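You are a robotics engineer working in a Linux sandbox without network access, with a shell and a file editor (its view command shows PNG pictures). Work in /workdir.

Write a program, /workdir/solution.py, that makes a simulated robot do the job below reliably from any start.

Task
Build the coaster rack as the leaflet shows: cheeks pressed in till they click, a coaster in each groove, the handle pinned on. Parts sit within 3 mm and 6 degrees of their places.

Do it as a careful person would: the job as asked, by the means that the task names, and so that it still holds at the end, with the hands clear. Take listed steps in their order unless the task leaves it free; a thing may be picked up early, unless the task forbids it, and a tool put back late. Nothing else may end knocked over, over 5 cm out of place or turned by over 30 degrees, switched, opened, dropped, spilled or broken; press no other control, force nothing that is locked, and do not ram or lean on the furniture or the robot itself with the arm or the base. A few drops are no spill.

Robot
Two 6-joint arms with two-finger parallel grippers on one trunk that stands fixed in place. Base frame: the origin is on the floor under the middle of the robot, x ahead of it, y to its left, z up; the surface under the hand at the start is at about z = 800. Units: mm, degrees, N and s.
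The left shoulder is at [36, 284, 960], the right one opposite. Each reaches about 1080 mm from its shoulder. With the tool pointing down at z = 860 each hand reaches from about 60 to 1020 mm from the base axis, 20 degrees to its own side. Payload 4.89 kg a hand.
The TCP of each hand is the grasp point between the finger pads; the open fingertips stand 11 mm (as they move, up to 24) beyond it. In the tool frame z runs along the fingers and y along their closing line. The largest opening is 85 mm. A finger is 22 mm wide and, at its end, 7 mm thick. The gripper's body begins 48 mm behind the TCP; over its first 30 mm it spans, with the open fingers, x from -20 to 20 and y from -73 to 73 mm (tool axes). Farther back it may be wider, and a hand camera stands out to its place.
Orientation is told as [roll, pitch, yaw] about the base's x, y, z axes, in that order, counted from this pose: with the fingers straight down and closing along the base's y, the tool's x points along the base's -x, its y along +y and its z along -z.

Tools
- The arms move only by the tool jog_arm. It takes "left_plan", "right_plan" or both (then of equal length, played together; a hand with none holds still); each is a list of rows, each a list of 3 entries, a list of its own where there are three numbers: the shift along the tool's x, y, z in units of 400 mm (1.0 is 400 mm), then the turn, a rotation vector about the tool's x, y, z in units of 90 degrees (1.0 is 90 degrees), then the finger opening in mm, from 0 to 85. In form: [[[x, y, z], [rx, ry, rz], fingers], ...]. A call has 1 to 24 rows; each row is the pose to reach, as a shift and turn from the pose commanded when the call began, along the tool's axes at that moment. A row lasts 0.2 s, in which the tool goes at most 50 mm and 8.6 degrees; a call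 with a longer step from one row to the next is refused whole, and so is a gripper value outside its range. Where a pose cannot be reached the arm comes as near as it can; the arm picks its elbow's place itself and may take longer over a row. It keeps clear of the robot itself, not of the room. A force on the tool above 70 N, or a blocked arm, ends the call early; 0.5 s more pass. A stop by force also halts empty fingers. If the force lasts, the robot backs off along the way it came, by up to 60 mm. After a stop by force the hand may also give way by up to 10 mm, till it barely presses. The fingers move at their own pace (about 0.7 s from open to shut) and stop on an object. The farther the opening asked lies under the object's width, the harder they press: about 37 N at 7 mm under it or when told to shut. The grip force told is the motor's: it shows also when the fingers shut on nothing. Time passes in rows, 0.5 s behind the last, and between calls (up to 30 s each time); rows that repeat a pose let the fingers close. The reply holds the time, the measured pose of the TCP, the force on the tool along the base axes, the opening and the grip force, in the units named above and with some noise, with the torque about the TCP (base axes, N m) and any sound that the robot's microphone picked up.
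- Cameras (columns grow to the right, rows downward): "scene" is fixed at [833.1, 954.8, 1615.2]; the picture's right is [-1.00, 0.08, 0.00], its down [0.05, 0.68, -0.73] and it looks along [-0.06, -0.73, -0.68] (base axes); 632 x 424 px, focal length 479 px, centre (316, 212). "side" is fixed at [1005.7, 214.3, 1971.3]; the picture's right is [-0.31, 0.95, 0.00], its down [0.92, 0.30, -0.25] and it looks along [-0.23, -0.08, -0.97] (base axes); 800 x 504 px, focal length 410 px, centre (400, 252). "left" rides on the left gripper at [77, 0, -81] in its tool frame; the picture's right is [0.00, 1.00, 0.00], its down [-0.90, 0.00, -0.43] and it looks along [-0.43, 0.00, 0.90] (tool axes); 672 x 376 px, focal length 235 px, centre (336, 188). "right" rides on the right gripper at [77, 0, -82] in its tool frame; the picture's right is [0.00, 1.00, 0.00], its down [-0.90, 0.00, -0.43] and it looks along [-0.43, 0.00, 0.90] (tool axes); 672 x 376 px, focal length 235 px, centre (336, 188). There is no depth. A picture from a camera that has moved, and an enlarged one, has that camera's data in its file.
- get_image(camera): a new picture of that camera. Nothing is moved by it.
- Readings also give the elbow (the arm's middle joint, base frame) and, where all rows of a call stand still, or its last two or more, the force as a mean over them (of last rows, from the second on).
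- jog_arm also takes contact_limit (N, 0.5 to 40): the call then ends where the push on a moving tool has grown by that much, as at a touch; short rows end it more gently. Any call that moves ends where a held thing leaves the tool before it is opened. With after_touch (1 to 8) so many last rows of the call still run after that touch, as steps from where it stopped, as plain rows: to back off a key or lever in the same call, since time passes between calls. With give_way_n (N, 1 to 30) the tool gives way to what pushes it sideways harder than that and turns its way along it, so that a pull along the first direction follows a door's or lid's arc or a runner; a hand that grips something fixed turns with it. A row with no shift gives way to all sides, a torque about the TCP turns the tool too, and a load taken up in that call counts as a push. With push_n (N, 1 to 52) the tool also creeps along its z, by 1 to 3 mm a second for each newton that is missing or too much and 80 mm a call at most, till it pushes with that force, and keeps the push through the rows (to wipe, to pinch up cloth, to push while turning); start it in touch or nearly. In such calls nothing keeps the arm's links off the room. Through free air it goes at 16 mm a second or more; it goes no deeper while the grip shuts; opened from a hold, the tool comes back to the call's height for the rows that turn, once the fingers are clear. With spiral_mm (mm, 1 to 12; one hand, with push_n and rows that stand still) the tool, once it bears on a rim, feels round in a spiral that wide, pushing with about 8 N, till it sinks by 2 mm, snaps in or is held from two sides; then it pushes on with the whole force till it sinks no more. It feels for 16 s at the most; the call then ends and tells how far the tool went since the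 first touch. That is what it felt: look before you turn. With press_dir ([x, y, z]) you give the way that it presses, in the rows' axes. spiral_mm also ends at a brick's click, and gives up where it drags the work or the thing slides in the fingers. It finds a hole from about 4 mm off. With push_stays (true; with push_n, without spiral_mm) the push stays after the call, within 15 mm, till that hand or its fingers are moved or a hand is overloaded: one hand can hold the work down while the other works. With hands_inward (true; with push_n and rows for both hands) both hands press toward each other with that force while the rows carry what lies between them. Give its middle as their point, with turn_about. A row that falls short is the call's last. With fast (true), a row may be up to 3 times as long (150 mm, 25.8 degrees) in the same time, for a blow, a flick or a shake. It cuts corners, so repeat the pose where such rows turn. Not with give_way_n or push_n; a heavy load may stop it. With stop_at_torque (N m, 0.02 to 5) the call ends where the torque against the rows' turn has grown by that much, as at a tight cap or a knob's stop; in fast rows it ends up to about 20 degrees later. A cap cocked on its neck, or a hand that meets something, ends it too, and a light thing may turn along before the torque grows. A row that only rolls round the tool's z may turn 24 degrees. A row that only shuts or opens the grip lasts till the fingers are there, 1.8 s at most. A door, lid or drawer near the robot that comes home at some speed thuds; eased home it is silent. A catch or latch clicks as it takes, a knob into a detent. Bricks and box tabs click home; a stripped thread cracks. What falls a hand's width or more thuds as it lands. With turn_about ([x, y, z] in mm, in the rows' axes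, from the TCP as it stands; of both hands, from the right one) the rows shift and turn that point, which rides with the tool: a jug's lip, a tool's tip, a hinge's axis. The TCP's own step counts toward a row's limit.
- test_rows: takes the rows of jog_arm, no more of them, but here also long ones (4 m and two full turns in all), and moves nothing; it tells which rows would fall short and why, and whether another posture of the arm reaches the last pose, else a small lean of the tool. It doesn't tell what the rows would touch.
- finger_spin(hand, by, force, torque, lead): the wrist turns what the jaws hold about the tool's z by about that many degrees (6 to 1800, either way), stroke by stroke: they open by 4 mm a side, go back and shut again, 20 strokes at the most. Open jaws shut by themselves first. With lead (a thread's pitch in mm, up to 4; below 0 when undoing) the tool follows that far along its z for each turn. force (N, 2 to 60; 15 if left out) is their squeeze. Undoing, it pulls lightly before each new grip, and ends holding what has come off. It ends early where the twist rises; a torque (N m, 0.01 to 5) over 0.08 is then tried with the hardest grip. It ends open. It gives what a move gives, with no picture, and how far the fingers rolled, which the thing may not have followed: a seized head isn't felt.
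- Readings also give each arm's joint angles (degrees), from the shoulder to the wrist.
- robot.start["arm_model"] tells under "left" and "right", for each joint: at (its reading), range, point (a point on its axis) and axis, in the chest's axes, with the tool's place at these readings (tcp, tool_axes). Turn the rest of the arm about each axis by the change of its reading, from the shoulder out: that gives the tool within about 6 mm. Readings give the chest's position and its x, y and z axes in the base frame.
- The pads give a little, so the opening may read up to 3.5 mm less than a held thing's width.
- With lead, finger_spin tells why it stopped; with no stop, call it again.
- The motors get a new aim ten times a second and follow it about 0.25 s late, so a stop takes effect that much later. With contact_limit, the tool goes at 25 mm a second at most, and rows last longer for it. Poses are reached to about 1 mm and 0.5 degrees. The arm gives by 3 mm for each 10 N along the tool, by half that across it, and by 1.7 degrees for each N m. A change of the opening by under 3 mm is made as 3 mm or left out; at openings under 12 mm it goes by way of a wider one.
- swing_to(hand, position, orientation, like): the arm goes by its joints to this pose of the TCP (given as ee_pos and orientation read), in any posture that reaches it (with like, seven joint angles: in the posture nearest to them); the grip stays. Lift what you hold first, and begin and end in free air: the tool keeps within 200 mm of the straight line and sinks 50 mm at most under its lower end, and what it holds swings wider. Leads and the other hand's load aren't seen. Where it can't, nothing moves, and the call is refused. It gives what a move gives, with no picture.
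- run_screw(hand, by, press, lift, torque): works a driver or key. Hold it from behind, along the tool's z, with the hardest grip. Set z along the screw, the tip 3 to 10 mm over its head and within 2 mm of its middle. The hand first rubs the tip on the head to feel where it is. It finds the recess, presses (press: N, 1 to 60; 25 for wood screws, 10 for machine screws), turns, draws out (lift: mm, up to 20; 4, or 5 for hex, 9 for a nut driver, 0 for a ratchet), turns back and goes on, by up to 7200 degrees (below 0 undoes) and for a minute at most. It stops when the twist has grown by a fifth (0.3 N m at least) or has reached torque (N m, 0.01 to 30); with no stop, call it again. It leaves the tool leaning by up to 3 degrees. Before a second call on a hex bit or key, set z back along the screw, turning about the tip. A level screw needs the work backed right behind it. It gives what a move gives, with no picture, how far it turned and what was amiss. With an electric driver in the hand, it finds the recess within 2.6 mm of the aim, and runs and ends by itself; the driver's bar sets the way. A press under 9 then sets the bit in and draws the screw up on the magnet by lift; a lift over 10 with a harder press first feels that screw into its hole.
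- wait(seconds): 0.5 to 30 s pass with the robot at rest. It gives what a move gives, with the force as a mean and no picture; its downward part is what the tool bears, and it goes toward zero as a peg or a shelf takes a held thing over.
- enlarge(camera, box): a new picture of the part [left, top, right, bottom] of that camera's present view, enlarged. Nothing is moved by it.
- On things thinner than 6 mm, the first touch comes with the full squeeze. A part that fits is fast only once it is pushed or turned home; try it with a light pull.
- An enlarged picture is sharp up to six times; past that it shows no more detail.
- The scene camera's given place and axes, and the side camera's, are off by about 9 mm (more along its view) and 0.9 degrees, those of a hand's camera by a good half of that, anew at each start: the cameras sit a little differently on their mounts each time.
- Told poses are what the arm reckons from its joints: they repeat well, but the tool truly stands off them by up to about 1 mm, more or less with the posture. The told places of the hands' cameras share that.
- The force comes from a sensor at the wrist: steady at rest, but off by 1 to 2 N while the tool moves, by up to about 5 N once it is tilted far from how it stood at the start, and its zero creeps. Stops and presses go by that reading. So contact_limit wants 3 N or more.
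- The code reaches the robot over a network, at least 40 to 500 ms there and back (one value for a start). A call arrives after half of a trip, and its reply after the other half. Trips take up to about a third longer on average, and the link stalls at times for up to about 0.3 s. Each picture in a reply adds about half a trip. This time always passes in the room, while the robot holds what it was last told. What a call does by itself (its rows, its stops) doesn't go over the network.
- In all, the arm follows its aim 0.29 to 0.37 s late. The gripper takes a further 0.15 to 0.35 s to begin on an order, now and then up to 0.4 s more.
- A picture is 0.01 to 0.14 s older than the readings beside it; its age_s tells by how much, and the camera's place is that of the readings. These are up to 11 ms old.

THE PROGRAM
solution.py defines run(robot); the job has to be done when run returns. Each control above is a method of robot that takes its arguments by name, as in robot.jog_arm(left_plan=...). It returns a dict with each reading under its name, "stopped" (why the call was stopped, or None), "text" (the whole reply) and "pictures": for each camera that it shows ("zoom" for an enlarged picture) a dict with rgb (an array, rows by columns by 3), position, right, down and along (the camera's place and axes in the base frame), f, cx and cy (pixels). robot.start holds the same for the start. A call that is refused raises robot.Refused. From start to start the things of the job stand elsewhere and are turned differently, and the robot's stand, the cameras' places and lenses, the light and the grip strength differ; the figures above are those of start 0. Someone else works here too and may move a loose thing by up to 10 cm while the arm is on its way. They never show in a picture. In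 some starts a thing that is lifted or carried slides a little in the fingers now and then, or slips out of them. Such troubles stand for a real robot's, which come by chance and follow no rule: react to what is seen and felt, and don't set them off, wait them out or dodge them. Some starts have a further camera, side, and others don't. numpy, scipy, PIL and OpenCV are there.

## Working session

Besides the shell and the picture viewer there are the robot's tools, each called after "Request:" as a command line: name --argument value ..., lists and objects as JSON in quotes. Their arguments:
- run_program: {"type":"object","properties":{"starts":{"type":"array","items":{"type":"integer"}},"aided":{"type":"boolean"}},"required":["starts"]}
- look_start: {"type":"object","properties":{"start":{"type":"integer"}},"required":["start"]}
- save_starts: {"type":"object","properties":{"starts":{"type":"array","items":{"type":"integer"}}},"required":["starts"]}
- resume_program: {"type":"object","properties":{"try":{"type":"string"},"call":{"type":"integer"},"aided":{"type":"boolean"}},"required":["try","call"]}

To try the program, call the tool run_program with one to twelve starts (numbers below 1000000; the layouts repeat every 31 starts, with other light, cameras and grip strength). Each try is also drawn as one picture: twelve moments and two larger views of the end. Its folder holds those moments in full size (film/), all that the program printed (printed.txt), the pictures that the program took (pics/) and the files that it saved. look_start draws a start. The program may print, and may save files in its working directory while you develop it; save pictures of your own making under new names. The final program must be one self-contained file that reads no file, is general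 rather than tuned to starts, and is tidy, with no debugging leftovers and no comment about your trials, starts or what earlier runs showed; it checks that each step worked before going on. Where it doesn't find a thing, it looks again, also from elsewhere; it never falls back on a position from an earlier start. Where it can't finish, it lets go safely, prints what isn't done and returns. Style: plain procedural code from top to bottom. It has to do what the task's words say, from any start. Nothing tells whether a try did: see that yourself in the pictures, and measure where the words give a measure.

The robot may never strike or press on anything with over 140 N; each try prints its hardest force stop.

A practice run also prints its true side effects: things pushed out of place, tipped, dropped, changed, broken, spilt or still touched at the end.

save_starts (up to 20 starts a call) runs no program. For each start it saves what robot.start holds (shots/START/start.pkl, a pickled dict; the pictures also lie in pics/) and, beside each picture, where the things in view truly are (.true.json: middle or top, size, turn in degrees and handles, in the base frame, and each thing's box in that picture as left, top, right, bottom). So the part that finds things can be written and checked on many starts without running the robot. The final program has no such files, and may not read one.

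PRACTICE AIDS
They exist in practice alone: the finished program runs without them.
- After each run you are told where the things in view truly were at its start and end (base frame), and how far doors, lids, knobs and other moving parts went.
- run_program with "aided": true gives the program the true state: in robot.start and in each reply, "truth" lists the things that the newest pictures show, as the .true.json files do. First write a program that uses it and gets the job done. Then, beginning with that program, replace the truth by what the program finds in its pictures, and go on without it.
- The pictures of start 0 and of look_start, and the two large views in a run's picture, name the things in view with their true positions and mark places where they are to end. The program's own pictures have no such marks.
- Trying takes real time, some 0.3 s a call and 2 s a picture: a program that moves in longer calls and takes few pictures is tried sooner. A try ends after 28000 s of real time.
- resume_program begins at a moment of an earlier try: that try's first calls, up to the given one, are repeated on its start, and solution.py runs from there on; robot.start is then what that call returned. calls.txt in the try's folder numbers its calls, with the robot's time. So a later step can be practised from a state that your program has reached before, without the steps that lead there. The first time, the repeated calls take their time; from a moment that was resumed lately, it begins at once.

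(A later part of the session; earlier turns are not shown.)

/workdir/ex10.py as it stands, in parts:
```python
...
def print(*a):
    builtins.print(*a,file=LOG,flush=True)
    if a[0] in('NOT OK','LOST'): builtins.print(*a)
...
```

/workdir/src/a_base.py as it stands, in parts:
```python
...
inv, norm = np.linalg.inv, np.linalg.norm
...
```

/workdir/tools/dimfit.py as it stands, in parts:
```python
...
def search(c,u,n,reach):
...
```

Request:
run_program --starts '[75,77,78,79,80,81,82,84,85,90,105,71]' --aided true

```text
start 75: the program ran to its end; ended at 699 s after 404 calls; force stops 0; side effects: none; picture: runs/028_start75/film.png
truly, at the start (base frame, mm): oiled coaster middle [911.0, 211.0, 859.0], turned -135.0 degrees; oiled coaster middle [886.0, 186.0, 859.0], turned -135.0 degrees; oiled coaster middle [861.0, 161.0, 859.0], turned -135.0 degrees; oiled coaster middle [835.0, 135.0, 859.0], turned -135.0 degrees; tusk pin middle [616.0, 45.0, 815.0], turned -108.0 degrees; tusk pin middle [495.0, -207.0, 811.0], turned 55.0 degrees; rack handle middle [735.0, -116.0, 814.0], turned 44.0 degrees; rack cheek middle [611.0, -89.0, 884.0], turned -135.0 degrees; rack cheek middle [577.0, -123.0, 884.0], turned -135.0 degrees; clamp pad middle [667.0, -291.0, 830.0], slid to -0.0 (shut 0.0, open 30.0); clear acrylic offcut middle [417.0, -423.0, 755.0], turned -153.0 degrees; rack foot middle [701.0, 41.0, 819.0], turned -135.0 degrees; short grey plastic strip middle [461.0, -486.0, 808.0], turned -135.0 degrees; cork scrap middle [544.0, -527.0, 879.0], turned -135.0 degrees; black suction head middle [642.0, -494.0, 885.0], turned -135.0 degrees; press platen middle [819.0, -314.0, 946.0], slid to -0.0 (shut 0.0, open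 70.0)
truly, at the end (base frame, mm): oiled coaster middle [711.0, 53.0, 864.0], turned -135.0 degrees; oiled coaster middle [691.0, 31.0, 864.0], turned -135.0 degrees; oiled coaster middle [733.0, 74.0, 864.0], turned -135.0 degrees; oiled coaster middle [670.0, 9.0, 864.0], turned -135.0 degrees; tusk pin middle [762.0, 102.0, 945.0], turned 45.0 degrees; tusk pin middle [642.0, -18.0, 945.0], turned -135.0 degrees; rack handle middle [702.0, 42.0, 935.0], turned 45.0 degrees; rack cheek middle [758.0, 97.0, 890.0], turned -135.0 degrees; rack cheek middle [646.0, -14.0, 890.0], turned -135.0 degrees; rack foot middle [702.0, 41.0, 819.0], turned -135.0 degrees; rack kit board middle [721.0, 21.0, 811.0], turned -135.0 degrees; pine blank middle [968.0, -53.0, 834.0], turned -133.0 degrees; pine blank middle [968.0, -52.0, 822.0], turned -133.0 degrees; press platen middle [819.0, -314.0, 946.0], slid to -0.0 (shut 0.0, open 70.0); pine blank middle [968.0, -53.0, 810.0], turned -135.0 degrees; blue parts box middle [1008.0, -11.0, 822.0], turned -135.0 degrees
truly, parts that move: clamp pad slides from 0 (shut) to 30 (open) mm: -0 at the start, -0 to -0 on the way, -0 at the end; press platen slides from 0 (shut) to 70 (open) mm: -0 at the start, -0 to -0 on the way, -0 at the end; fittings drawer slides from 0 (shut) to 340 (open) mm: 0 at the start, 0 to 0 on the way, 0 at the end; transfer pusher slides from 0 (shut) to 122 (open) mm: -0 at the start, -0 to -0 on the way, -0 at the end; packing drawer slides from 0 (shut) to 340 (open) mm: 0 at the start, 0 to 0 on the way, 0 at the end

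start 77: the program ran to its end; ended at 709 s after 409 calls; force stops 0; side effects: none; picture: runs/028_start77/film.png
truly, at the start (base frame, mm): oiled coaster middle [876.0, 176.0, 859.0], turned -135.0 degrees; oiled coaster middle [851.0, 151.0, 859.0], turned -135.0 degrees; oiled coaster middle [825.0, 125.0, 859.0], turned -135.0 degrees; oiled coaster middle [800.0, 100.0, 859.0], turned -135.0 degrees; tusk pin middle [422.0, -135.0, 811.0], turned -164.0 degrees; tusk pin middle [573.0, -326.0, 807.0], turned 120.0 degrees; rack handle middle [723.0, -119.0, 816.0], turned -135.0 degrees; rack cheek middle [576.0, -124.0, 884.0], turned -135.0 degrees; rack cheek middle [542.0, -158.0, 884.0], turned -135.0 degrees; rack foot middle [666.0, 6.0, 819.0], turned -135.0 degrees; rack kit board middle [686.0, -14.0, 811.0], turned -135.0 degrees; clamp pad middle [631.0, -326.0, 830.0], slid to -0.0 (shut 0.0, open 30.0); press platen middle [783.0, -349.0, 946.0], slid to -0.0 (shut 0.0, open 70.0); black suction head middle [607.0, -529.0, 885.0], turned -135.0 degrees; cork scrap middle [509.0, -562.0, 879.0], turned -135.0 degrees
truly, at the end (base frame, mm): oiled coaster middle [676.0, 16.0, 864.0], turned -135.0 degrees; oiled coaster middle [655.0, -6.0, 864.0], turned -135.0 degrees; oiled coaster middle [698.0, 37.0, 864.0], turned -135.0 degrees; oiled coaster middle [634.0, -28.0, 864.0], turned -135.0 degrees; tusk pin middle [605.0, -55.0, 945.0], turned -135.0 degrees; tusk pin middle [725.0, 65.0, 945.0], turned 45.0 degrees; rack handle middle [665.0, 5.0, 935.0], turned -135.0 degrees; rack cheek middle [721.0, 61.0, 890.0], turned -135.0 degrees; rack cheek middle [610.0, -51.0, 890.0], turned -135.0 degrees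; rack foot middle [666.0, 5.0, 819.0], turned -135.0 degrees; rack kit board middle [686.0, -14.0, 811.0], turned -135.0 degrees; pine blank middle [933.0, -88.0, 834.0], turned -133.0 degrees; pine blank middle [932.0, -88.0, 822.0], turned -133.0 degrees; press platen middle [783.0, -349.0, 946.0], slid to -0.0 (shut 0.0, open 70.0); pine blank middle [932.0, -88.0, 810.0], turned -135.0 degrees; blue parts box middle [972.0, -46.0, 822.0], turned -135.0 degrees
truly, parts that move: clamp pad slides from 0 (shut) to 30 (open) mm: -0 at the start, -0 to -0 on the way, -0 at the end; press platen slides from 0 (shut) to 70 (open) mm: -0 at the start, -0 to -0 on the way, -0 at the end; fittings drawer slides from 0 (shut) to 340 (open) mm: 0 at the start, 0 to 0 on the way, 0 at the end; transfer pusher slides from 0 (shut) to 122 (open) mm: -0 at the start, -0 to -0 on the way, -0 at the end; packing drawer slides from 0 (shut) to 340 (open) mm: 0 at the start, 0 to 0 on the way, 0 at the end

start 78: the program ran to its end; ended at 740 s after 349 calls; force stops 0; side effects: none; picture: runs/028_start78/film.png
truly, at the start (base frame, mm): oiled coaster middle [911.0, 141.0, 859.0], turned -135.0 degrees; oiled coaster middle [886.0, 115.0, 859.0], turned -135.0 degrees; oiled coaster middle [861.0, 90.0, 859.0], turned -135.0 degrees; oiled coaster middle [835.0, 64.0, 859.0], turned -135.0 degrees; tusk pin middle [481.0, -190.0, 816.0], turned -131.0 degrees; tusk pin middle [480.0, -316.0, 807.0], turned -84.0 degrees; rack handle middle [867.0, -51.0, 817.0], turned 38.0 degrees; rack cheek middle [611.0, -160.0, 884.0], turned -135.0 degrees; rack cheek middle [577.0, -194.0, 884.0], turned -135.0 degrees; rack foot middle [701.0,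 -30.0, 819.0], turned -135.0 degrees; clamp pad middle [667.0, -361.0, 830.0], slid to -0.0 (shut 0.0, open 30.0); rack kit board middle [721.0, -49.0, 811.0], turned -135.0 degrees; press platen middle [819.0, -385.0, 946.0], slid to -0.0 (shut 0.0, open 70.0); black suction head middle [642.0, -564.0, 885.0], turned -135.0 degrees; grooved pine coaster middle [746.0, -484.0, 864.0], turned -135.0 degrees; transfer pusher middle [680.0, -565.0, 873.0], slid to -0.0 (shut 0.0, open 122.0)
truly, at the end (base frame, mm): oiled coaster middle [710.0, -18.0, 864.0], turned -135.0 degrees; oiled coaster middle [689.0, -40.0, 864.0], turned -135.0 degrees; oiled coaster middle [733.0, 2.0, 864.0], turned -135.0 degrees; oiled coaster middle [668.0, -61.0, 864.0], turned -135.0 degrees; tusk pin middle [641.0, -91.0, 945.0], turned -132.0 degrees; tusk pin middle [760.0, 29.0, 945.0], turned 45.0 degrees; rack handle middle [701.0, -31.0, 935.0], turned 45.0 degrees; rack cheek middle [757.0, 26.0, 890.0], turned -135.0 degrees; rack cheek middle [645.0, -86.0, 890.0], turned -135.0 degrees; rack foot middle [701.0, -30.0, 819.0], turned -135.0 degrees; rack kit board middle [721.0, -50.0, 811.0], turned -135.0 degrees; pine blank middle [968.0, -123.0, 834.0], turned -133.0 degrees; pine blank middle [968.0, -123.0, 822.0], turned -133.0 degrees; press platen middle [819.0, -385.0, 946.0], slid to -0.0 (shut 0.0, open 70.0); pine blank middle [968.0, -124.0, 810.0], turned -135.0 degrees; blue parts box middle [1008.0, -81.0, 822.0], turned -135.0 degrees
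truly, parts that move: clamp pad slides from 0 (shut) to 30 (open) mm: -0 at the start, -0 to -0 on the way, -0 at the end; press platen slides from 0 (shut) to 70 (open) mm: -0 at the start, -0 to -0 on the way, -0 at the end; transfer pusher slides from 0 (shut) to 122 (open) mm: -0 at the start, -0 to -0 on the way, -0 at the end; fittings drawer slides from 0 (shut) to 340 (open) mm: 0 at the start, 0 to 0 on the way, 0 at the end; packing drawer slides from 0 (shut) to 340 (open) mm: 0 at the start, 0 to 0 on the way, 0 at the end

start 79: the program ran to its end; ended at 970 s after 512 calls; force stops 0; side effects: none; picture: runs/028_start79/film.png
truly, at the start (base frame, mm): oiled coaster middle [947.0, 176.0, 859.0], turned -135.0 degrees; oiled coaster middle [921.0, 151.0, 859.0], turned -135.0 degrees; oiled coaster middle [896.0, 125.0, 859.0], turned -135.0 degrees; oiled coaster middle [870.0, 100.0, 859.0], turned -135.0 degrees; tusk pin middle [546.0, -119.0, 816.0], turned 121.0 degrees; tusk pin middle [554.0, -211.0, 816.0], turned -83.0 degrees; rack handle middle [774.0, -58.0, 822.0], turned -136.0 degrees; rack cheek middle [646.0, -124.0, 884.0], turned -135.0 degrees; rack cheek middle [612.0, -158.0, 884.0], turned -135.0 degrees; clamp pad middle [702.0, -326.0, 830.0], slid to -0.0 (shut 0.0, open 30.0); rack foot middle [737.0, 6.0, 819.0], turned -135.0 degrees; press platen middle [854.0, -349.0, 946.0], slid to -0.0 (shut 0.0, open 70.0); rack kit board middle [757.0, -14.0, 811.0], turned -135.0 degrees; black suction head middle [677.0, -529.0, 885.0], turned -135.0 degrees
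truly, at the end (base frame, mm): oiled coaster middle [747.0, 16.0, 864.0], turned -135.0 degrees; oiled coaster middle [726.0, -6.0, 864.0], turned -135.0 degrees; oiled coaster middle [767.0, 38.0, 864.0], turned -135.0 degrees; oiled coaster middle [705.0, -27.0, 864.0], turned -135.0 degrees; tusk pin middle [676.0, -55.0, 945.0], turned -135.0 degrees; tusk pin middle [796.0, 65.0, 945.0], turned 45.0 degrees; rack handle middle [736.0, 5.0, 935.0], turned -135.0 degrees; rack cheek middle [792.0, 61.0, 890.0], turned -135.0 degrees; rack cheek middle [681.0, -51.0, 890.0], turned -135.0 degrees; rack foot middle [737.0, 5.0, 819.0], turned -135.0 degrees; rack kit board middle [757.0, -14.0, 811.0], turned -135.0 degrees; pine blank middle [1004.0, -88.0, 834.0], turned -133.0 degrees; pine blank middle [1003.0, -88.0, 822.0], turned -133.0 degrees; pine blank middle [1003.0, -88.0, 810.0], turned -135.0 degrees; press platen middle [854.0, -349.0, 946.0], slid to -0.0 (shut 0.0, open 70.0); blue parts box middle [1043.0, -46.0, 822.0], turned -135.0 degrees
truly, parts that move: clamp pad slides from 0 (shut) to 30 (open) mm: -0 at the start, -0 to -0 on the way, -0 at the end; press platen slides from 0 (shut) to 70 (open) mm: -0 at the start, -0 to -0 on the way, -0 at the end; fittings drawer slides from 0 (shut) to 340 (open) mm: 0 at the start, 0 to 0 on the way, 0 at the end; transfer pusher slides from 0 (shut) to 122 (open) mm: -0 at the start, -0 to -0 on the way, -0 at the end; packing drawer slides from 0 (shut) to 340 (open) mm: 0 at the start, 0 to 0 on the way, 0 at the end

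start 80: the program ran to its end; ended at 795 s after 441 calls; force stops 0; side effects: none; picture: runs/028_start80/film.png
truly, at the start (base frame, mm): oiled coaster middle [395.0, 744.0, 859.0], turned -90.0 degrees; oiled coaster middle [395.0, 708.0, 859.0], turned -90.0 degrees; oiled coaster middle [395.0, 672.0, 859.0], turned -90.0 degrees; oiled coaster middle [395.0, 636.0, 859.0], turned -90.0 degrees; tusk pin middle [465.0, 261.0, 816.0], turned 37.0 degrees; tusk pin middle [489.0, 170.0, 809.0], turned 41.0 degrees; rack handle middle [459.0, 475.0, 822.0], turned -90.0 degrees; rack cheek middle [395.0, 319.0, 884.0], turned -90.0 degrees; rack cheek middle [395.0, 271.0, 884.0], turned -90.0 degrees; coaster rack leaflet middle [415.0, 1043.0, 933.0], turned -89.0 degrees; short grey plastic strip middle [570.0, -68.0, 808.0], turned -90.0 degrees; cork scrap middle [657.0, -38.0, 879.0], turned -90.0 degrees; clear acrylic offcut middle [494.0, -54.0, 755.0], turned -108.0 degrees; long grey plastic bar middle [570.0, -131.0, 809.0], turned -90.0 degrees; cork scrap middle [677.0, -39.0, 879.0], turned -90.0 degrees; grey plastic plate middle [606.0, -70.0, 807.0], turned -90.0 degrees
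truly, at the end (base frame, mm): oiled coaster middle [368.0, 490.0, 864.0], turned -90.0 degrees; oiled coaster middle [367.0, 459.0, 864.0], turned -90.0 degrees; oiled coaster middle [368.0, 520.0, 864.0], turned -90.0 degrees; oiled coaster middle [367.0, 430.0, 864.0], turned -90.0 degrees; tusk pin middle [368.0, 558.0, 945.0], turned 90.0 degrees; tusk pin middle [367.0, 389.0, 945.0], turned -89.0 degrees; rack handle middle [368.0, 474.0, 935.0], turned -90.0 degrees; rack cheek middle [368.0, 553.0, 890.0], turned -90.0 degrees; rack cheek middle [367.0, 395.0, 890.0], turned -90.0 degrees; rack foot middle [367.0, 474.0, 819.0], turned -90.0 degrees; rack kit board middle [395.0, 475.0, 811.0], turned -90.0 degrees; pine blank middle [622.0, 597.0, 834.0], turned -88.0 degrees; pine blank middle [621.0, 597.0, 822.0], turned -88.0 degrees; press platen middle [701.0, 307.0, 946.0], slid to -0.0 (shut 0.0, open 70.0); pine blank middle [622.0, 597.0, 810.0], turned -90.0 degrees; blue parts box middle [620.0, 655.0, 822.0], turned -90.0 degrees
truly, parts that move: tools drawer slides from 0 (shut) to 340 (open) mm: 0 at the start, 0 to 0 on the way, 0 at the end; press platen slides from 0 (shut) to 70 (open) mm: -0 at the start, -0 to -0 on the way, -0 at the end; clamp pad slides from 0 (shut) to 30 (open) mm: -0 at the start, -0 to -0 on the way, -0 at the end; fittings drawer slides from 0 (shut) to 340 (open) mm: 0 at the start, 0 to 0 on the way, 0 at the end; transfer pusher slides from 0 (shut) to 122 (open) mm: -0 at the start, -0 to -0 on the way, -0 at the end; packing drawer slides from 0 (shut) to 340 (open) mm: 0 at the start, 0 to 0 on the way, 0 at the end

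start 81: the program ran to its end; ended at 632 s after 352 calls; force stops 0; side effects: none; picture: runs/028_start81/film.png
truly, at the start (base frame, mm): oiled coaster middle [876.0, 176.0, 859.0], turned -135.0 degrees; oiled coaster middle [851.0, 151.0, 859.0], turned -135.0 degrees; oiled coaster middle [825.0, 125.0, 859.0], turned -135.0 degrees; oiled coaster middle [800.0, 100.0, 859.0], turned -135.0 degrees; tusk pin middle [465.0, -118.0, 816.0], turned 90.0 degrees; tusk pin middle [492.0, -315.0, 807.0], turned 84.0 degrees; rack handle middle [765.0, -49.0, 822.0], turned 39.0 degrees; rack cheek middle [576.0, -124.0, 884.0], turned -135.0 degrees; rack cheek middle [542.0, -158.0, 884.0], turned -135.0 degrees; rack foot middle [666.0, 6.0, 819.0], turned -135.0 degrees; rack kit board middle [686.0, -14.0, 811.0], turned -135.0 degrees; clamp pad middle [631.0, -326.0, 830.0], slid to -0.0 (shut 0.0, open 30.0); press platen middle [784.0, -349.0, 946.0], slid to -0.0 (shut 0.0, open 70.0)
truly, at the end (base frame, mm): oiled coaster middle [677.0, 17.0, 864.0], turned -135.0 degrees; oiled coaster middle [656.0, -4.0, 864.0], turned -135.0 degrees; oiled coaster middle [698.0, 38.0, 864.0], turned -134.0 degrees; oiled coaster middle [635.0, -25.0, 864.0], turned -135.0 degrees; tusk pin middle [727.0, 66.0, 945.0], turned 45.0 degrees; tusk pin middle [607.0, -54.0, 945.0], turned -135.0 degrees; rack handle middle [667.0, 6.0, 935.0], turned 45.0 degrees; rack cheek middle [722.0, 62.0, 890.0], turned -135.0 degrees; rack cheek middle [611.0, -50.0, 890.0], turned -135.0 degrees; rack foot middle [666.0, 6.0, 819.0], turned -135.0 degrees; rack kit board middle [686.0, -14.0, 811.0], turned -135.0 degrees; pine blank middle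 [933.0, -88.0, 834.0], turned -133.0 degrees; pine blank middle [932.0, -87.0, 822.0], turned -133.0 degrees; press platen middle [784.0, -349.0, 946.0], slid to -0.0 (shut 0.0, open 70.0); pine blank middle [932.0, -88.0, 810.0], turned -135.0 degrees; blue parts box middle [972.0, -46.0, 822.0], turned -135.0 degrees
truly, parts that move: clamp pad slides from 0 (shut) to 30 (open) mm: -0 at the start, -0 to -0 on the way, -0 at the end; press platen slides from 0 (shut) to 70 (open) mm: -0 at the start, -0 to -0 on the way, -0 at the end; fittings drawer slides from 0 (shut) to 340 (open) mm: 0 at the start, 0 to 0 on the way, 0 at the end; transfer pusher slides from 0 (shut) to 122 (open) mm: -0 at the start, -0 to -0 on the way, -0 at the end; packing drawer slides from 0 (shut) to 340 (open) mm: 0 at the start, 0 to 0 on the way, 0 at the end

start 82: the program ran to its end; ended at 652 s after 397 calls; force stops 0; side effects: none; picture: runs/028_start82/film.png
truly, at the start (base frame, mm): oiled coaster middle [445.0, 744.0, 859.0], turned -90.0 degrees; oiled coaster middle [445.0, 708.0, 859.0], turned -90.0 degrees; oiled coaster middle [445.0, 672.0, 859.0], turned -90.0 degrees; oiled coaster middle [445.0, 636.0, 859.0], turned -90.0 degrees; tusk pin middle [335.0, 277.0, 807.0], turned -89.0 degrees; tusk pin middle [482.0, 119.0, 807.0], turned -32.0 degrees; rack handle middle [544.0, 390.0, 817.0], turned -111.0 degrees; rack cheek middle [445.0, 319.0, 884.0], turned -90.0 degrees; rack cheek middle [445.0, 271.0, 884.0], turned -90.0 degrees; coaster rack leaflet middle [472.0, 1018.0, 933.0], turned -87.0 degrees; clamp pad middle [627.0, 216.0, 830.0], slid to -0.0 (shut 0.0, open 30.0); clear acrylic offcut middle [544.0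, -54.0, 755.0], turned -108.0 degrees; short grey plastic strip middle [620.0, -68.0, 808.0], turned -90.0 degrees; grey plastic plate middle [656.0, -70.0, 807.0], turned -90.0 degrees; long grey plastic bar middle [620.0, -131.0, 809.0], turned -90.0 degrees; black suction head middle [753.0, 55.0, 885.0], turned -90.0 degrees
truly, at the end (base frame, mm): oiled coaster middle [417.0, 489.0, 864.0], turned -90.0 degrees; oiled coaster middle [418.0, 460.0, 864.0], turned -90.0 degrees; oiled coaster middle [417.0, 519.0, 864.0], turned -90.0 degrees; oiled coaster middle [416.0, 430.0, 864.0], turned -90.0 degrees; tusk pin middle [418.0, 389.0, 945.0], turned -90.0 degrees; tusk pin middle [417.0, 558.0, 945.0], turned 90.0 degrees; rack handle middle [417.0, 474.0, 935.0], turned -90.0 degrees; rack cheek middle [417.0, 553.0, 890.0], turned -90.0 degrees; rack cheek middle [417.0, 395.0, 890.0], turned -90.0 degrees; rack foot middle [417.0, 474.0, 819.0], turned -90.0 degrees; rack kit board middle [445.0, 475.0, 811.0], turned -90.0 degrees; pine blank middle [672.0, 597.0, 834.0], turned -88.0 degrees; pine blank middle [671.0, 597.0, 822.0], turned -88.0 degrees; press platen middle [751.0, 307.0, 946.0], slid to -0.0 (shut 0.0, open 70.0); pine blank middle [672.0, 597.0, 810.0], turned -90.0 degrees; blue parts box middle [670.0, 655.0, 822.0], turned -90.0 degrees
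truly, parts that move: clamp pad slides from 0 (shut) to 30 (open) mm: -0 at the start, -0 to -0 on the way, -0 at the end; press platen slides from 0 (shut) to 70 (open) mm: -0 at the start, -0 to -0 on the way, -0 at the end; fittings drawer slides from 0 (shut) to 340 (open) mm: 0 at the start, 0 to 0 on the way, 0 at the end; transfer pusher slides from 0 (shut) to 122 (open) mm: -0 at the start, -0 to -0 on the way, -0 at the end; packing drawer slides from 0 (shut) to 340 (open) mm: 0 at the start, 0 to 0 on the way, 0 at the end

start 84: the program ran to its end; ended at 726 s after 354 calls; force stops 0; side effects: none; picture: runs/028_start84/film.png
truly, at the start (base frame, mm): oiled coaster middle [911.0, 141.0, 859.0], turned -135.0 degrees; oiled coaster middle [886.0, 115.0, 859.0], turned -135.0 degrees; oiled coaster middle [861.0, 90.0, 859.0], turned -135.0 degrees; oiled coaster middle [835.0, 64.0, 859.0], turned -135.0 degrees; tusk pin middle [659.0, 28.0, 812.0], turned 126.0 degrees; tusk pin middle [513.0, -235.0, 816.0], turned 27.0 degrees; rack handle middle [794.0, -87.0, 822.0], turned 69.0 degrees; rack cheek middle [611.0, -160.0, 884.0], turned -135.0 degrees; rack cheek middle [577.0, -194.0, 884.0], turned -135.0 degrees; clamp pad middle [667.0, -361.0, 830.0], slid to -0.0 (shut 0.0, open 30.0); press platen middle [819.0, -385.0, 946.0], slid to -0.0 (shut 0.0, open 70.0); rack foot middle [701.0, -30.0, 819.0], turned -135.0 degrees; black suction head middle [642.0, -564.0, 885.0], turned -135.0 degrees; rack kit board middle [721.0, -49.0, 811.0], turned -135.0 degrees; grooved pine coaster middle [746.0, -484.0, 864.0], turned -135.0 degrees; transfer pusher middle [680.0, -565.0, 873.0], slid to -0.0 (shut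 0.0, open 122.0)
truly, at the end (base frame, mm): oiled coaster middle [712.0, -18.0, 864.0], turned -135.0 degrees; oiled coaster middle [691.0, -39.0, 864.0], turned -135.0 degrees; oiled coaster middle [733.0, 3.0, 864.0], turned -135.0 degrees; oiled coaster middle [669.0, -60.0, 864.0], turned -135.0 degrees; tusk pin middle [762.0, 31.0, 945.0], turned 45.0 degrees; tusk pin middle [642.0, -89.0, 945.0], turned -135.0 degrees; rack handle middle [702.0, -29.0, 935.0], turned 45.0 degrees; rack cheek middle [758.0, 27.0, 890.0], turned -135.0 degrees; rack cheek middle [646.0, -85.0, 890.0], turned -135.0 degrees; rack foot middle [702.0, -29.0, 819.0], turned -135.0 degrees; rack kit board middle [721.0, -49.0, 811.0], turned -135.0 degrees; pine blank middle [968.0, -123.0, 834.0], turned -133.0 degrees; pine blank middle [968.0, -123.0, 822.0], turned -133.0 degrees; press platen middle [819.0, -385.0, 946.0], slid to -0.0 (shut 0.0, open 70.0); pine blank middle [968.0, -124.0, 810.0], turned -135.0 degrees; blue parts box middle [1008.0, -81.0, 822.0], turned -135.0 degrees
truly, parts that move: clamp pad slides from 0 (shut) to 30 (open) mm: -0 at the start, -0 to -0 on the way, -0 at the end; press platen slides from 0 (shut) to 70 (open) mm: -0 at the start, -0 to -0 on the way, -0 at the end; transfer pusher slides from 0 (shut) to 122 (open) mm: -0 at the start, -0 to -0 on the way, -0 at the end; fittings drawer slides from 0 (shut) to 340 (open) mm: 0 at the start, 0 to 0 on the way, 0 at the end

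start 85: the program ran to its end; ended at 621 s after 344 calls; force stops 0; side effects: none; picture: runs/028_start85/film.png
truly, at the start (base frame, mm): oiled coaster middle [947.0, 247.0, 859.0], turned -135.0 degrees; oiled coaster middle [921.0, 221.0, 859.0], turned -135.0 degrees; oiled coaster middle [896.0, 196.0, 859.0], turned -135.0 degrees; oiled coaster middle [870.0, 170.0, 859.0], turned -135.0 degrees; tusk pin middle [685.0, -154.0, 812.0], turned -35.0 degrees; tusk pin middle [507.0, -207.0, 807.0], turned 136.0 degrees; rack handle middle [831.0, 13.0, 822.0], turned 37.0 degrees; rack cheek middle [646.0, -54.0, 884.0], turned -135.0 degrees; rack cheek middle [612.0, -88.0, 884.0], turned -135.0 degrees; clamp pad middle [702.0, -255.0, 830.0], slid to -0.0 (shut 0.0, open 30.0); clear acrylic offcut middle [453.0, -387.0, 755.0], turned -153.0 degrees; short grey plastic strip middle [496.0, -451.0, 808.0], turned -135.0 degrees; rack foot middle [737.0, 76.0, 819.0], turned -135.0 degrees; cork scrap middle [580.0, -491.0, 879.0], turned -135.0 degrees; grey plastic plate middle [521.0, -478.0, 807.0], turned -135.0 degrees; black suction head middle [677.0, -458.0, 885.0], turned -135.0 degrees
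truly, at the end (base frame, mm): oiled coaster middle [747.0, 87.0, 864.0], turned -135.0 degrees; oiled coaster middle [726.0, 65.0, 864.0], turned -135.0 degrees; oiled coaster middle [767.0, 109.0, 864.0], turned -135.0 degrees; oiled coaster middle [704.0, 44.0, 864.0], turned -135.0 degrees; tusk pin middle [676.0, 16.0, 945.0], turned -135.0 degrees; tusk pin middle [796.0, 136.0, 945.0], turned 45.0 degrees; rack handle middle [736.0, 76.0, 935.0], turned 45.0 degrees; rack cheek middle [792.0, 132.0, 890.0], turned -135.0 degrees; rack cheek middle [680.0, 20.0, 890.0], turned -135.0 degrees; rack foot middle [736.0, 76.0, 819.0], turned -135.0 degrees; rack kit board middle [757.0, 57.0, 811.0], turned -135.0 degrees; pine blank middle [1004.0, -17.0, 834.0], turned -133.0 degrees; pine blank middle [1003.0, -17.0, 822.0], turned -133.0 degrees; press platen middle [854.0, -279.0, 946.0], slid to -0.0 (shut 0.0, open 70.0); pine blank middle [1003.0, -17.0, 810.0], turned -135.0 degrees; blue parts box middle [1043.0, 25.0, 822.0], turned -135.0 degrees
truly, parts that move: clamp pad slides from 0 (shut) to 30 (open) mm: -0 at the start, -0 to -0 on the way, -0 at the end; press platen slides from 0 (shut) to 70 (open) mm: -0 at the start, -0 to -0 on the way, -0 at the end; fittings drawer slides from 0 (shut) to 340 (open) mm: 0 at the start, 0 to 0 on the way, 0 at the end; transfer pusher slides from 0 (shut) to 122 (open) mm: -0 at the start, -0 to -0 on the way, -0 at the end

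start 90: the program ran to its end; ended at 649 s after 408 calls; force stops 0; side effects: none; picture: runs/028_start90/film.png
truly, at the start (base frame, mm): oiled coaster middle [911.0, 141.0, 859.0], turned -135.0 degrees; oiled coaster middle [886.0, 115.0, 859.0], turned -135.0 degrees; oiled coaster middle [861.0, 90.0, 859.0], turned -135.0 degrees; oiled coaster middle [835.0, 65.0, 859.0], turned -135.0 degrees; tusk pin middle [547.0, -200.0, 816.0], turned -44.0 degrees; tusk pin middle [516.0, -309.0, 807.0], turned -53.0 degrees; rack handle middle [761.0, -127.0, 822.0], turned 42.0 degrees; rack cheek middle [611.0, -160.0, 884.0], turned -135.0 degrees; rack cheek middle [577.0, -194.0, 884.0], turned -135.0 degrees; clamp pad middle [667.0, -361.0, 830.0], slid to -0.0 (shut 0.0, open 30.0); rack foot middle [701.0, -30.0, 819.0], turned -135.0 degrees; rack kit board middle [721.0, -49.0, 811.0], turned -135.0 degrees; clear acrylic offcut middle [417.0, -493.0, 755.0], turned -153.0 degrees; short grey plastic strip middle [461.0, -557.0, 808.0], turned -135.0 degrees; cork scrap middle [545.0, -597.0, 879.0], turned -135.0 degrees; black suction head middle [642.0, -564.0, 885.0], turned -135.0 degrees
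truly, at the end (base frame, mm): oiled coaster middle [712.0, -20.0, 864.0], turned -134.0 degrees; oiled coaster middle [690.0, -41.0, 864.0], turned -135.0 degrees; oiled coaster middle [733.0, 2.0, 864.0], turned -135.0 degrees; oiled coaster middle [670.0, -62.0, 864.0], turned -135.0 degrees; tusk pin middle [641.0, -90.0, 945.0], turned -135.0 degrees; tusk pin middle [760.0, 30.0, 945.0], turned 45.0 degrees; rack handle middle [701.0, -30.0, 935.0], turned 45.0 degrees; rack cheek middle [757.0, 26.0, 890.0], turned -134.0 degrees; rack cheek middle [645.0, -86.0, 890.0], turned -134.0 degrees; rack foot middle [701.0, -30.0, 819.0], turned -135.0 degrees; rack kit board middle [721.0, -49.0, 811.0], turned -135.0 degrees; pine blank middle [968.0, -123.0, 834.0], turned -133.0 degrees; pine blank middle [968.0, -123.0, 822.0], turned -133.0 degrees; press platen middle [819.0, -385.0, 946.0], slid to -0.0 (shut 0.0, open 70.0); pine blank middle [968.0, -123.0, 810.0], turned -135.0 degrees; blue parts box middle [1008.0, -81.0, 822.0], turned -135.0 degrees
truly, parts that move: clamp pad slides from 0 (shut) to 30 (open) mm: -0 at the start, -0 to -0 on the way, -0 at the end; press platen slides from 0 (shut) to 70 (open) mm: -0 at the start, -0 to -0 on the way, -0 at the end; fittings drawer slides from 0 (shut) to 340 (open) mm: 0 at the start, 0 to 0 on the way, 0 at the end; transfer pusher slides from 0 (shut) to 122 (open) mm: -0 at the start, -0 to -0 on the way, -0 at the end; packing drawer slides from 0 (shut) to 340 (open) mm: 0 at the start, 0 to 0 on the way, 0 at the end

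start 105: the program ran to its end; ended at 716 s after 416 calls; force stops 0; side effects: none; picture: runs/028_start105/film.png
truly, at the start (base frame, mm): oiled coaster middle [876.0, 176.0, 859.0], turned -135.0 degrees; oiled coaster middle [851.0, 151.0, 859.0], turned -135.0 degrees; oiled coaster middle [825.0, 125.0, 859.0], turned -135.0 degrees; oiled coaster middle [800.0, 100.0, 859.0], turned -135.0 degrees; tusk pin middle [442.0, -140.0, 815.0], turned -79.0 degrees; tusk pin middle [473.0, -302.0, 807.0], turned 76.0 degrees; rack handle middle [730.0, -33.0, 822.0], turned -140.0 degrees; rack cheek middle [576.0, -124.0, 884.0], turned -135.0 degrees; rack cheek middle [542.0, -158.0, 884.0], turned -135.0 degrees; clamp pad middle [631.0, -326.0, 830.0], slid to -0.0 (shut 0.0, open 30.0); rack foot middle [666.0, 6.0, 819.0], turned -135.0 degrees; rack kit board middle [686.0, -14.0, 811.0], turned -135.0 degrees; press platen middle [784.0, -349.0, 946.0], slid to -0.0 (shut 0.0, open 70.0); black suction head middle [607.0, -529.0, 885.0], turned -135.0 degrees; cork scrap middle [509.0, -562.0, 879.0], turned -135.0 degrees
truly, at the end (base frame, mm): oiled coaster middle [676.0, 16.0, 864.0], turned -135.0 degrees; oiled coaster middle [655.0, -5.0, 864.0], turned -135.0 degrees; oiled coaster middle [697.0, 37.0, 864.0], turned -135.0 degrees; oiled coaster middle [634.0, -27.0, 864.0], turned -135.0 degrees; tusk pin middle [606.0, -55.0, 945.0], turned -135.0 degrees; tusk pin middle [725.0, 65.0, 945.0], turned 45.0 degrees; rack handle middle [665.0, 5.0, 935.0], turned -135.0 degrees; rack cheek middle [722.0, 61.0, 890.0], turned -135.0 degrees; rack cheek middle [610.0, -51.0, 890.0], turned -135.0 degrees;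 rack foot middle [666.0, 5.0, 819.0], turned -135.0 degrees; rack kit board middle [686.0, -14.0, 811.0], turned -135.0 degrees; pine blank middle [933.0, -88.0, 834.0], turned -133.0 degrees; pine blank middle [932.0, -87.0, 822.0], turned -133.0 degrees; press platen middle [784.0, -349.0, 946.0], slid to -0.0 (shut 0.0, open 70.0); pine blank middle [932.0, -88.0, 810.0], turned -135.0 degrees; blue parts box middle [972.0, -46.0, 822.0], turned -135.0 degrees
truly, parts that move: clamp pad slides from 0 (shut) to 30 (open) mm: -0 at the start, -0 to -0 on the way, -0 at the end; press platen slides from 0 (shut) to 70 (open) mm: -0 at the start, -0 to -0 on the way, -0 at the end; fittings drawer slides from 0 (shut) to 340 (open) mm: 0 at the start, 0 to 0 on the way, 0 at the end; transfer pusher slides from 0 (shut) to 122 (open) mm: -0 at the start, -0 to -0 on the way, -0 at the end; packing drawer slides from 0 (shut) to 340 (open) mm: 0 at the start, 0 to 0 on the way, 0 at the end

start 71: the program ran to its end; ended at 708 s after 383 calls; force stops 0; side effects: none; picture: runs/028_start71/film.png
truly, at the start (base frame, mm): oiled coaster middle [947.0, 176.0, 859.0], turned -135.0 degrees; oiled coaster middle [921.0, 151.0, 859.0], turned -135.0 degrees; oiled coaster middle [896.0, 125.0, 859.0], turned -135.0 degrees; oiled coaster middle [870.0, 100.0, 859.0], turned -135.0 degrees; tusk pin middle [629.0, 7.0, 807.0], turned -125.0 degrees; tusk pin middle [527.0, -287.0, 807.0], turned 114.0 degrees; rack handle middle [802.0, -59.0, 822.0], turned -135.0 degrees; rack cheek middle [646.0, -124.0, 884.0], turned -135.0 degrees; rack cheek middle [612.0, -158.0, 884.0], turned -135.0 degrees; clamp pad middle [702.0,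 -326.0, 830.0], slid to -0.0 (shut 0.0, open 30.0); rack foot middle [737.0, 6.0, 819.0], turned -135.0 degrees; press platen middle [854.0, -349.0, 946.0], slid to -0.0 (shut 0.0, open 70.0); rack kit board middle [757.0, -14.0, 811.0], turned -135.0 degrees; black suction head middle [677.0, -529.0, 885.0], turned -135.0 degrees; clear acrylic offcut middle [453.0, -458.0, 755.0], turned -153.0 degrees; grooved pine coaster middle [781.0, -448.0, 864.0], turned -135.0 degrees
truly, at the end (base frame, mm): oiled coaster middle [747.0, 16.0, 864.0], turned -135.0 degrees; oiled coaster middle [725.0, -5.0, 864.0], turned -135.0 degrees; oiled coaster middle [768.0, 38.0, 864.0], turned -135.0 degrees; oiled coaster middle [705.0, -26.0, 864.0], turned -135.0 degrees; tusk pin middle [676.0, -55.0, 945.0], turned -135.0 degrees; tusk pin middle [796.0, 64.0, 945.0], turned 45.0 degrees; rack handle middle [736.0, 5.0, 935.0], turned -135.0 degrees; rack cheek middle [792.0, 61.0, 890.0], turned -135.0 degrees; rack cheek middle [680.0, -51.0, 890.0], turned -135.0 degrees; rack foot middle [736.0, 5.0, 819.0], turned -135.0 degrees; rack kit board middle [757.0, -14.0, 811.0], turned -135.0 degrees; pine blank middle [1004.0, -88.0, 834.0], turned -133.0 degrees; pine blank middle [1003.0, -88.0, 822.0], turned -133.0 degrees; pine blank middle [1003.0, -88.0, 810.0], turned -135.0 degrees; press platen middle [854.0, -349.0, 946.0], slid to -0.0 (shut 0.0, open 70.0); blue parts box middle [1043.0, -46.0, 822.0], turned -135.0 degrees
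truly, parts that move: clamp pad slides from 0 (shut) to 30 (open) mm: -0 at the start, -0 to -0 on the way, -0 at the end; press platen slides from 0 (shut) to 70 (open) mm: -0 at the start, -0 to -0 on the way, -0 at the end; fittings drawer slides from 0 (shut) to 340 (open) mm: 0 at the start, 0 to 0 on the way, 0 at the end; transfer pusher slides from 0 (shut) to 122 (open) mm: -0 at the start, -0 to -0 on the way, -0 at the end; packing drawer slides from 0 (shut) to 340 (open) mm: 0 at the start, 0 to 0 on the way, 0 at the end
```

```bash
cd /workdir; cp solution.py /workdir/sol_028.py; grep -ah VERDICT runs/028_*/log.txt | cut -c8-; for s in 75 77 78 79 80 81 82 84 85 90 105 71; do echo "== $s"; N=10 W=118 ./S 028 $s | grep -v 'spot \|^force\|VERDICT'; done
```

```text
VERDICT ok [0.2, 0.2, 1.0, 0.9, 0.9, 0.6, 1.0, 0.9, 0.5]
VERDICT ok [0.2, 0.2, 1.3, 0.7, 0.9, 1.3, 0.0, 0.9, 0.5]
VERDICT ok [0.2, 0.9, 1.5, 2.2, 0.9, 0.6, 1.0, 1.3, 0.9]
VERDICT ok [0.9, 0.2, 0.6, 0.9, 0.7, 1.3, 1.0, 0.9, 1.3]
VERDICT ok [0.2, 0.2, 0.6, 2.2, 1.6, 1.5, 1.0, 1.1, 1.3]
VERDICT ok [0.9, 0.2, 2.2, 0.9, 0.7, 0.6, 1.0, 0.9, 1.3]
VERDICT ok [1.0, 0.0, 1.5, 1.5, 0.5, 1.1, 1.0, 1.2, 0.6]
VERDICT ok [0.2, 0.9, 0.6, 0.7, 1.0, 1.3, 1.0, 1.3, 0.9]
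VERDICT ok [0.0, 0.0, 0.5, 0.5, 1.5, 1.5, 0.0, 0.6, 1.2]
VERDICT ok [0.2, 0.2, 1.0, 0.9, 0.9, 1.5, 0.0, 0.5, 0.5]
VERDICT ok [0.2, 0.2, 1.5, 0.7, 0.9, 0.6, 0.0, 0.5, 0.5]
VERDICT ok [0.2, 0.2, 0.6, 0.9, 0.7, 1.0, 0.0, 0.9, 0.5]
== 75
 203.2 SNAG True [1 -0.2 0.2 0 ] [-78.5 -28 107.7]
 486.3 SNAG True [0.5 1.1 -0.3 0 ] [-15.1 67.7 81.2]
== 77
== 78
== 79
 403.0 SNAG True [-0.9 1.2 -0.3 0 ] [-100.7 55.5 70.8]
 462.8 SNAG False [1.2 -1 0.3 0.6] [-261.9 5.5 80.7]
 464.7 grip coaster [0.2 0 -0.4 0 -0.3 0.1] 0.53 @[-268.8 -1 81.3] y0 t0 TRUE d[1.3 -7.5 -20.4] y0 t2
 464.7 slid? [8.6 -0.2 9.4 -0.9 5.7 -0.3] 0.84 @[-269.4 -7 64.7] y0 t6 TRUE d[1.9 -1.5 -3.8] y0 t2
 515.2 slid? [6.1 -0.1 5 0.3 -4.5 0.2] 0.85 @[-14.2 8.3 86.1] y0 t2 TRUE d[1.3 -1.5 -0.2] y0 t2
 532.2 fed coaster (0, 0) short 6.2 [-3.1 -0.4 -5.3 0 0 0.2] [-0.8, -0.4, 0.8]
 540.0 fed coaster (1.3, 0) short 6.1 [-2.5 -0.2 -5.6 0.1 0 0 ] [-0.3, 1.1, 1.1]
 547.9 fed coaster (-1.3, 0) short 6.2 [-3 -0.4 -5.5 -0.1 -0.2 0 ] [-1.4, 0.5, 0.6]
== 80
 113.6 grip pin [0 0.4 0.2 1.7 2.2 -0.5] 0.65 @[305.5 94.6 10 ] y-49 t37 TRUE d[0.8 -1.7 0 ] y132 t121
 113.6 slid? [1 0.5 -1.1 5.1 1.8 -0.9] 0.77 @[306 92.9 11.1] y-50 t34 TRUE d[0.3 -0.1 -1.2] y132 t121
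 636.5 fed handle (0, 0) short 29.2 [0.9 -0.7 -29.2 0 0.1 -0.1] [-0.5, 0.1, -0.3]
 642.8 fed handle (1.3, 0) short 30.5 [-0.7 -0.5 -30.5 0 -0.1 0 ] [-0.8, 0.3, -0.2]
 648.9 fed handle (-1.3, 0) short 30.3 [0.7 -0.7 -30.3 0.2 -0.1 -0.1] [-1.2, -0.1, -0.1]
== 81
 312.1 SNAG True [0.9 -0.5 -0.2 0 ] [-148.6 52.1 81.6]
 376.4 grip coaster [1 -0.4 2.5 -0.1 0.8 -0.1] 0.54 @[-168.1 92.6 65.1] y0 t0 TRUE d[0.4 -8 -7.8] y0 t5
 376.4 slid? [5.8 -0.7 5.6 -0.6 5.3 0.2] 0.91 @[-168 87.6 57.1] y0 t5 TRUE d[0.3 -3 0.2] y0 t5
 376.4 SNAG True [0.2 -2.2 1 0 ] [-166.6 86.9 55.4]
== 82
 322.4 fed coaster (0, 0) short 11.6 [-0.2 -0.8 -11.6 0.3 0.1 0 ] [-0.3, 0.2, 0.2]
 327.7 fed coaster (1.3, 0) short 11.6 [0 0.6 -11.6 0.1 -0.2 0.1] [0.1, 0.0, 1.2]
 334.2 fed coaster (-1.3, 0) short -0.3 [0.1 -0.7 0.3 0.1 -0.3 0.2] [-0.2, -0.3, 0.9]
 513.0 fed handle (0, 0) short 31.0 [0.3 0.2 -31 0.3 -0.3 -0.3] [-0.1, -0.2, -1.0]
 521.3 fed handle (1.3, 0) short 0.6 [-0.4 0.3 -0.6 -0.1 -0.2 0.1] [-0.4, 0.2, 1.5]
== 84
 374.2 fed coaster (0, 0) short 12.1 [-4.1 0.4 -11.4 -0.4 -0.1 -0.3] [0.1, -0.8, 1.6]
 381.5 fed coaster (1.3, 0) short 11.5 [-3.7 -0.5 -10.9 0 -0.5 0.1] [0.3, -0.6, 1.6]
 390.1 fed coaster (-1.3, 0) short -0.1 [0 -0.2 0.1 -0.2 -0.3 0 ] [-0.2, -0.8, 1.6]
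== 85
 344.6 slid? [-1.5 0.1 10 -0.1 1.5 0.1] 0.82 @[14.2 -25.6 76.8] y0 t1 TRUE d[-2.1 -3.8 6.9] y0 t0
 435.1 closely coaster @[44 -27.9 64 ] y0 t2 TRUE d[0.6 -1.4 0.8] y0 t0 0.64
== 90
 120.6 pressed [0.2 1.2 0 ]
 506.5 nudge plan (([244.1, 24.6, 40.7, 119.8, -118.7, -15.6]), ([0.5, -50 , 0 ]))
 518.9 nudged [0.6 -53.9 -0.6] [-0.2, -1.2, 0.0]
== 105
 307.3 SNAG True [-1 0.4 -0.2 0 ] [-25.1 81.9 82.9]
 443.4 grip coaster [-0.6 0.1 2.5 -0.3 1.7 -0.2] 0.65 @[-15.4 12.7 83.9] y0 t2 TRUE d[0.3 -3.2 -0.4] y0 t5
 443.4 slid? [-5.5 0.1 0.1 0.6 12.3 0.1] 0.85 @[-14.7 10.6 81.4] y0 t12 TRUE d[-0.4 -1 2 ] y0 t5
 443.4 SNAG True [-0.3 -1 0 0 ] [-14.7 10.7 81 ]
 453.3 SNAG True [0.8 1.2 -0.3 0 ] [-19 -8.9 92.4]
== 71
 458.2 SNAG True [0.8 -1 0.6 0 ] [-191.3 79.7 78.8]
```

```bash
cd /workdir; cat > tools/st2.py <<'E'
import glob,re,sys,numpy as np
num=lambda s: np.array([float(x) for x in s.split()])
for f in sorted(sum([glob.glob(f'/workdir/runs/{r}_start*/log.txt') for r in sys.argv[1:]],[])):
    for l in open(f):
        m=re.search(r'closely (\w+) @\[(.*?)\].*TRUE d\[(.*?)\].* ([\d.]+)$',l.strip())
        if m and (float(m[4])<.62 or np.linalg.norm(num(m[3]))>4): print(f.split('/')[3],re.sub(' +',' ',l.strip()))
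        m=re.search(r'hover (\w+) \[(.*?)\] ([\d.]+) .*TRUE d\[(.*?)\]',l.strip())
        if m and (float(m[3])<.7 or np.linalg.norm(num(m[4]))>3): print(f.split('/')[3],re.sub(' +',' ',l.strip()))
E
python3 tools/st2.py 023 024 027 028 | cut -c1-150; for s in 78 80 81 85; do ./L 028 $s | grep -a 'placed coaster' | tail -4 | cut -c1-110; done
```

```text
023_start3 75.9 hover cheek [-0.4 -0.1 -0.1 -0.1 0.1 0. ] 0.89 @[155.6 -0.1 83.9] y0 t0 TRUE d[ 3.5 1.3 -1.1] y-0 t0
023_start3 148.5 hover cheek [-0.3 -0.3 0.1 -0. 0.1 0.2] 0.86 @[203.7 -0.3 84.1] y0 t0 TRUE d[ 3.5 1.4 -1.3] y-0 t0
023_start3 204.0 hover coaster [ 0.3 0.3 -0.1 -0.2 0.1 -0. ] 0.89 @[-160.7 0.3 59.4] y-0 t0 TRUE d[ 2.8 2.2 -1.6] y-0 t0
023_start3 259.6 hover coaster [ 0.2 0.5 -0.2 -0.1 0. -0. ] 0.92 @[-196.8 0.5 59.3] y-0 t0 TRUE d[ 3. 2.1 -1.4] y-0 t0
023_start3 314.3 hover coaster [ 0.5 0.7 0. -0.3 0.1 -0. ] 0.92 @[-232.5 0.7 59.5] y-0 t0 TRUE d[ 2.6 2.1 -1.7] y-0 t0
023_start3 419.6 hover coaster [ 1.4 0.3 -1.1 -0.3 -0.2 -0.1] 0.93 @[-267.6 0.3 58.4] y-0 t0 TRUE d[ 1.8 2.7 -0.5] y-0 t0
024_start3 76.5 hover cheek [-0.2 -0.1 0.1 -0.1 0.2 0.1] 0.88 @[155.8 -0.1 84.1] y0 t0 TRUE d[ 3.3 1.3 -1.9] y-0 t0
024_start3 148.4 hover cheek [-0.3 -0.4 0.1 -0. 0.2 0.2] 0.84 @[203.7 -0.4 84.1] y0 t0 TRUE d[ 3.5 1.4 -1.9] y-0 t0
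024_start3 204.7 hover coaster [ 0.5 0.3 0.1 -0. 0.1 -0. ] 0.91 @[-160.5 0.3 59.6] y-0 t0 TRUE d[ 2.7 2.2 -2.4] y-0 t0
024_start3 258.8 hover coaster [ 0.6 0.4 -0.1 -0.2 0.1 -0. ] 0.92 @[-196.4 0.4 59.4] y-0 t0 TRUE d[ 2.6 2.2 -2.2] y-0 t0
024_start3 314.7 hover coaster [ 0.8 0.8 0.1 -0.3 0.1 -0.1] 0.92 @[-232.2 0.8 59.6] y-0 t0 TRUE d[ 2.4 2. -2.4] y-0 t0
024_start3 380.8 hover coaster [ 1.7 -0.1 -1.3 -0.3 -0.1 -0.1] 0.91 @[-267.3 -0.1 58.2] y-0 t0 TRUE d[ 1.5 3. -1. ] y-0 t0
028_start105 485.3 hover coaster [ 0.4 0.1 -0.9 0.9 0.1 0.2] 0.83 @[ 45.2 -29.2 68.3] y0 t1 TRUE d[-0.2 2.7 -3.8] y1 t0
028_start105 516.1 hover coaster [ 0.1 1.2 -0.3 0.4 0. 0.3] 0.73 @[-14.7 -27.7 68.9] y1 t0 TRUE d[ 0.3 1.1 -4.5] y1 t0
028_start77 499.4 hover coaster [ 0.4 0.9 -0.3 0.3 0. 0.2] 0.7 @[ 15.4 -27.8 69. ] y0 t0 TRUE d[ 2.2 0.6 -4. ] y-0 t0
028_start80 551.9 hover coaster [-0.2 0.8 0.6 0.2 -0. -0.2] 0.79 @[ 14.5 -29.7 70.2] y-0 t0 TRUE d[ 0.8 -0.4 -6.2] y-0 t0
028_start80 578.7 hover coaster [-0.2 0.9 0.6 0.1 -0.1 -0.2] 0.78 @[-15.1 -29.5 70.2] y-0 t0 TRUE d[ 0.4 -0.6 -6.3] y-0 t0
 537.7 placed coaster [0.1 -0.4 -0.2 -0.1 0 0 ] 0.87 @[45.1 -28.4 64.3] y0 t0 TRUE d[-1.2 0.6 0.8] y0 t0
 540.8 placed coaster [0.4 0.1 -0.1 -0.1 0 0 ] 0.84 @[-44.6 -27.9 64.4] y0 t0 TRUE d[-1.4 0.7 0.7] y0 t0
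 543.6 placed coaster [-0.2 -0.1 -0.1 -0.1 0 0.1] 0.9 @[14.8 -28.1 64.4] y0 t0 TRUE d[-1.3 -0.5 0.7] y0 t0
 546.4 placed coaster [0.2 0.7 -0.1 -0.1 0 -0.4] 0.91 @[-14.8 -27.3 64.4] y0 t0 TRUE d[-1.5 0.1 0.7] y0 t0
 572.4 placed coaster [0.2 -0.1 -0.2 -0.1 0 0.1] 0.92 @[15.2 -28.1 64.3] y0 t0 TRUE d[0.1 -1 -0.4] y0 t0
 575.9 placed coaster [0 -2.4 5.1 0 0 0 ] 0.88 @[-15 -30.4 69.6] y0 t0 TRUE d[0.3 0.4 -5.7] y0 t0
 593.4 placed coaster [-0.3 0.3 -0.1 0 0.3 0 ] 0.87 @[-15.3 -27.7 64.4] y0 t0 TRUE d[0.6 -1.4 -0.4] y0 t0
 597.4 placed coaster [-0.4 0.3 -0.2 0 0 0 ] 0.92 @[-15.4 -27.7 64.3] y0 t0 TRUE d[0.7 -1.4 -0.3] y0 t0
 424.6 placed coaster [-0.4 0.1 -0.1 -0.1 0 0.1] 0.84 @[44.6 -27.9 64.4] y0 t0 TRUE d[1.2 -0.7 -0.1] y0 t0
 427.1 placed coaster [0.3 -0.5 -0.1 0 0 0.1] 0.75 @[-44.7 -28.5 64.4] y0 t0 TRUE d[0.7 -0.7 -0.2] y0 t0
 429.6 placed coaster [-0.3 0.3 0 0 0 0.2] 0.87 @[14.7 -27.7 64.5] y0 t0 TRUE d[0.6 -0.2 -0.3] y0 t0
 431.5 placed coaster [-0.1 -0.2 0 0 0 0.3] 0.84 @[-15.1 -28.2 64.5] y0 t0 TRUE d[0.8 -1.1 -0.2] y0 t0
 430.3 placed coaster [0.2 0.4 0 0 0 -0.1] 0.71 @[45.2 -27.6 64.5] y0 t0 TRUE d[-0.5 -1.7 0.2] y0 t0
 437.5 placed coaster [0.4 -1.1 0 -0.1 0 -0.2] 0.8 @[-44.6 -29.1 64.5] y0 t0 TRUE d[-0.5 -1.1 0.2] y0 t0
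 440.0 placed coaster [0.4 0.9 0 -0.1 0 0 ] 0.83 @[15.4 -27.1 64.5] y0 t0 TRUE d[-1.1 -1.6 0.2] y0 t0
 442.1 placed coaster [0 0.4 0 0 0 -0.1] 0.77 @[-15 -27.6 64.5] y0 t0 TRUE d[-1.1 -1.8 0.2] y0 t0
```

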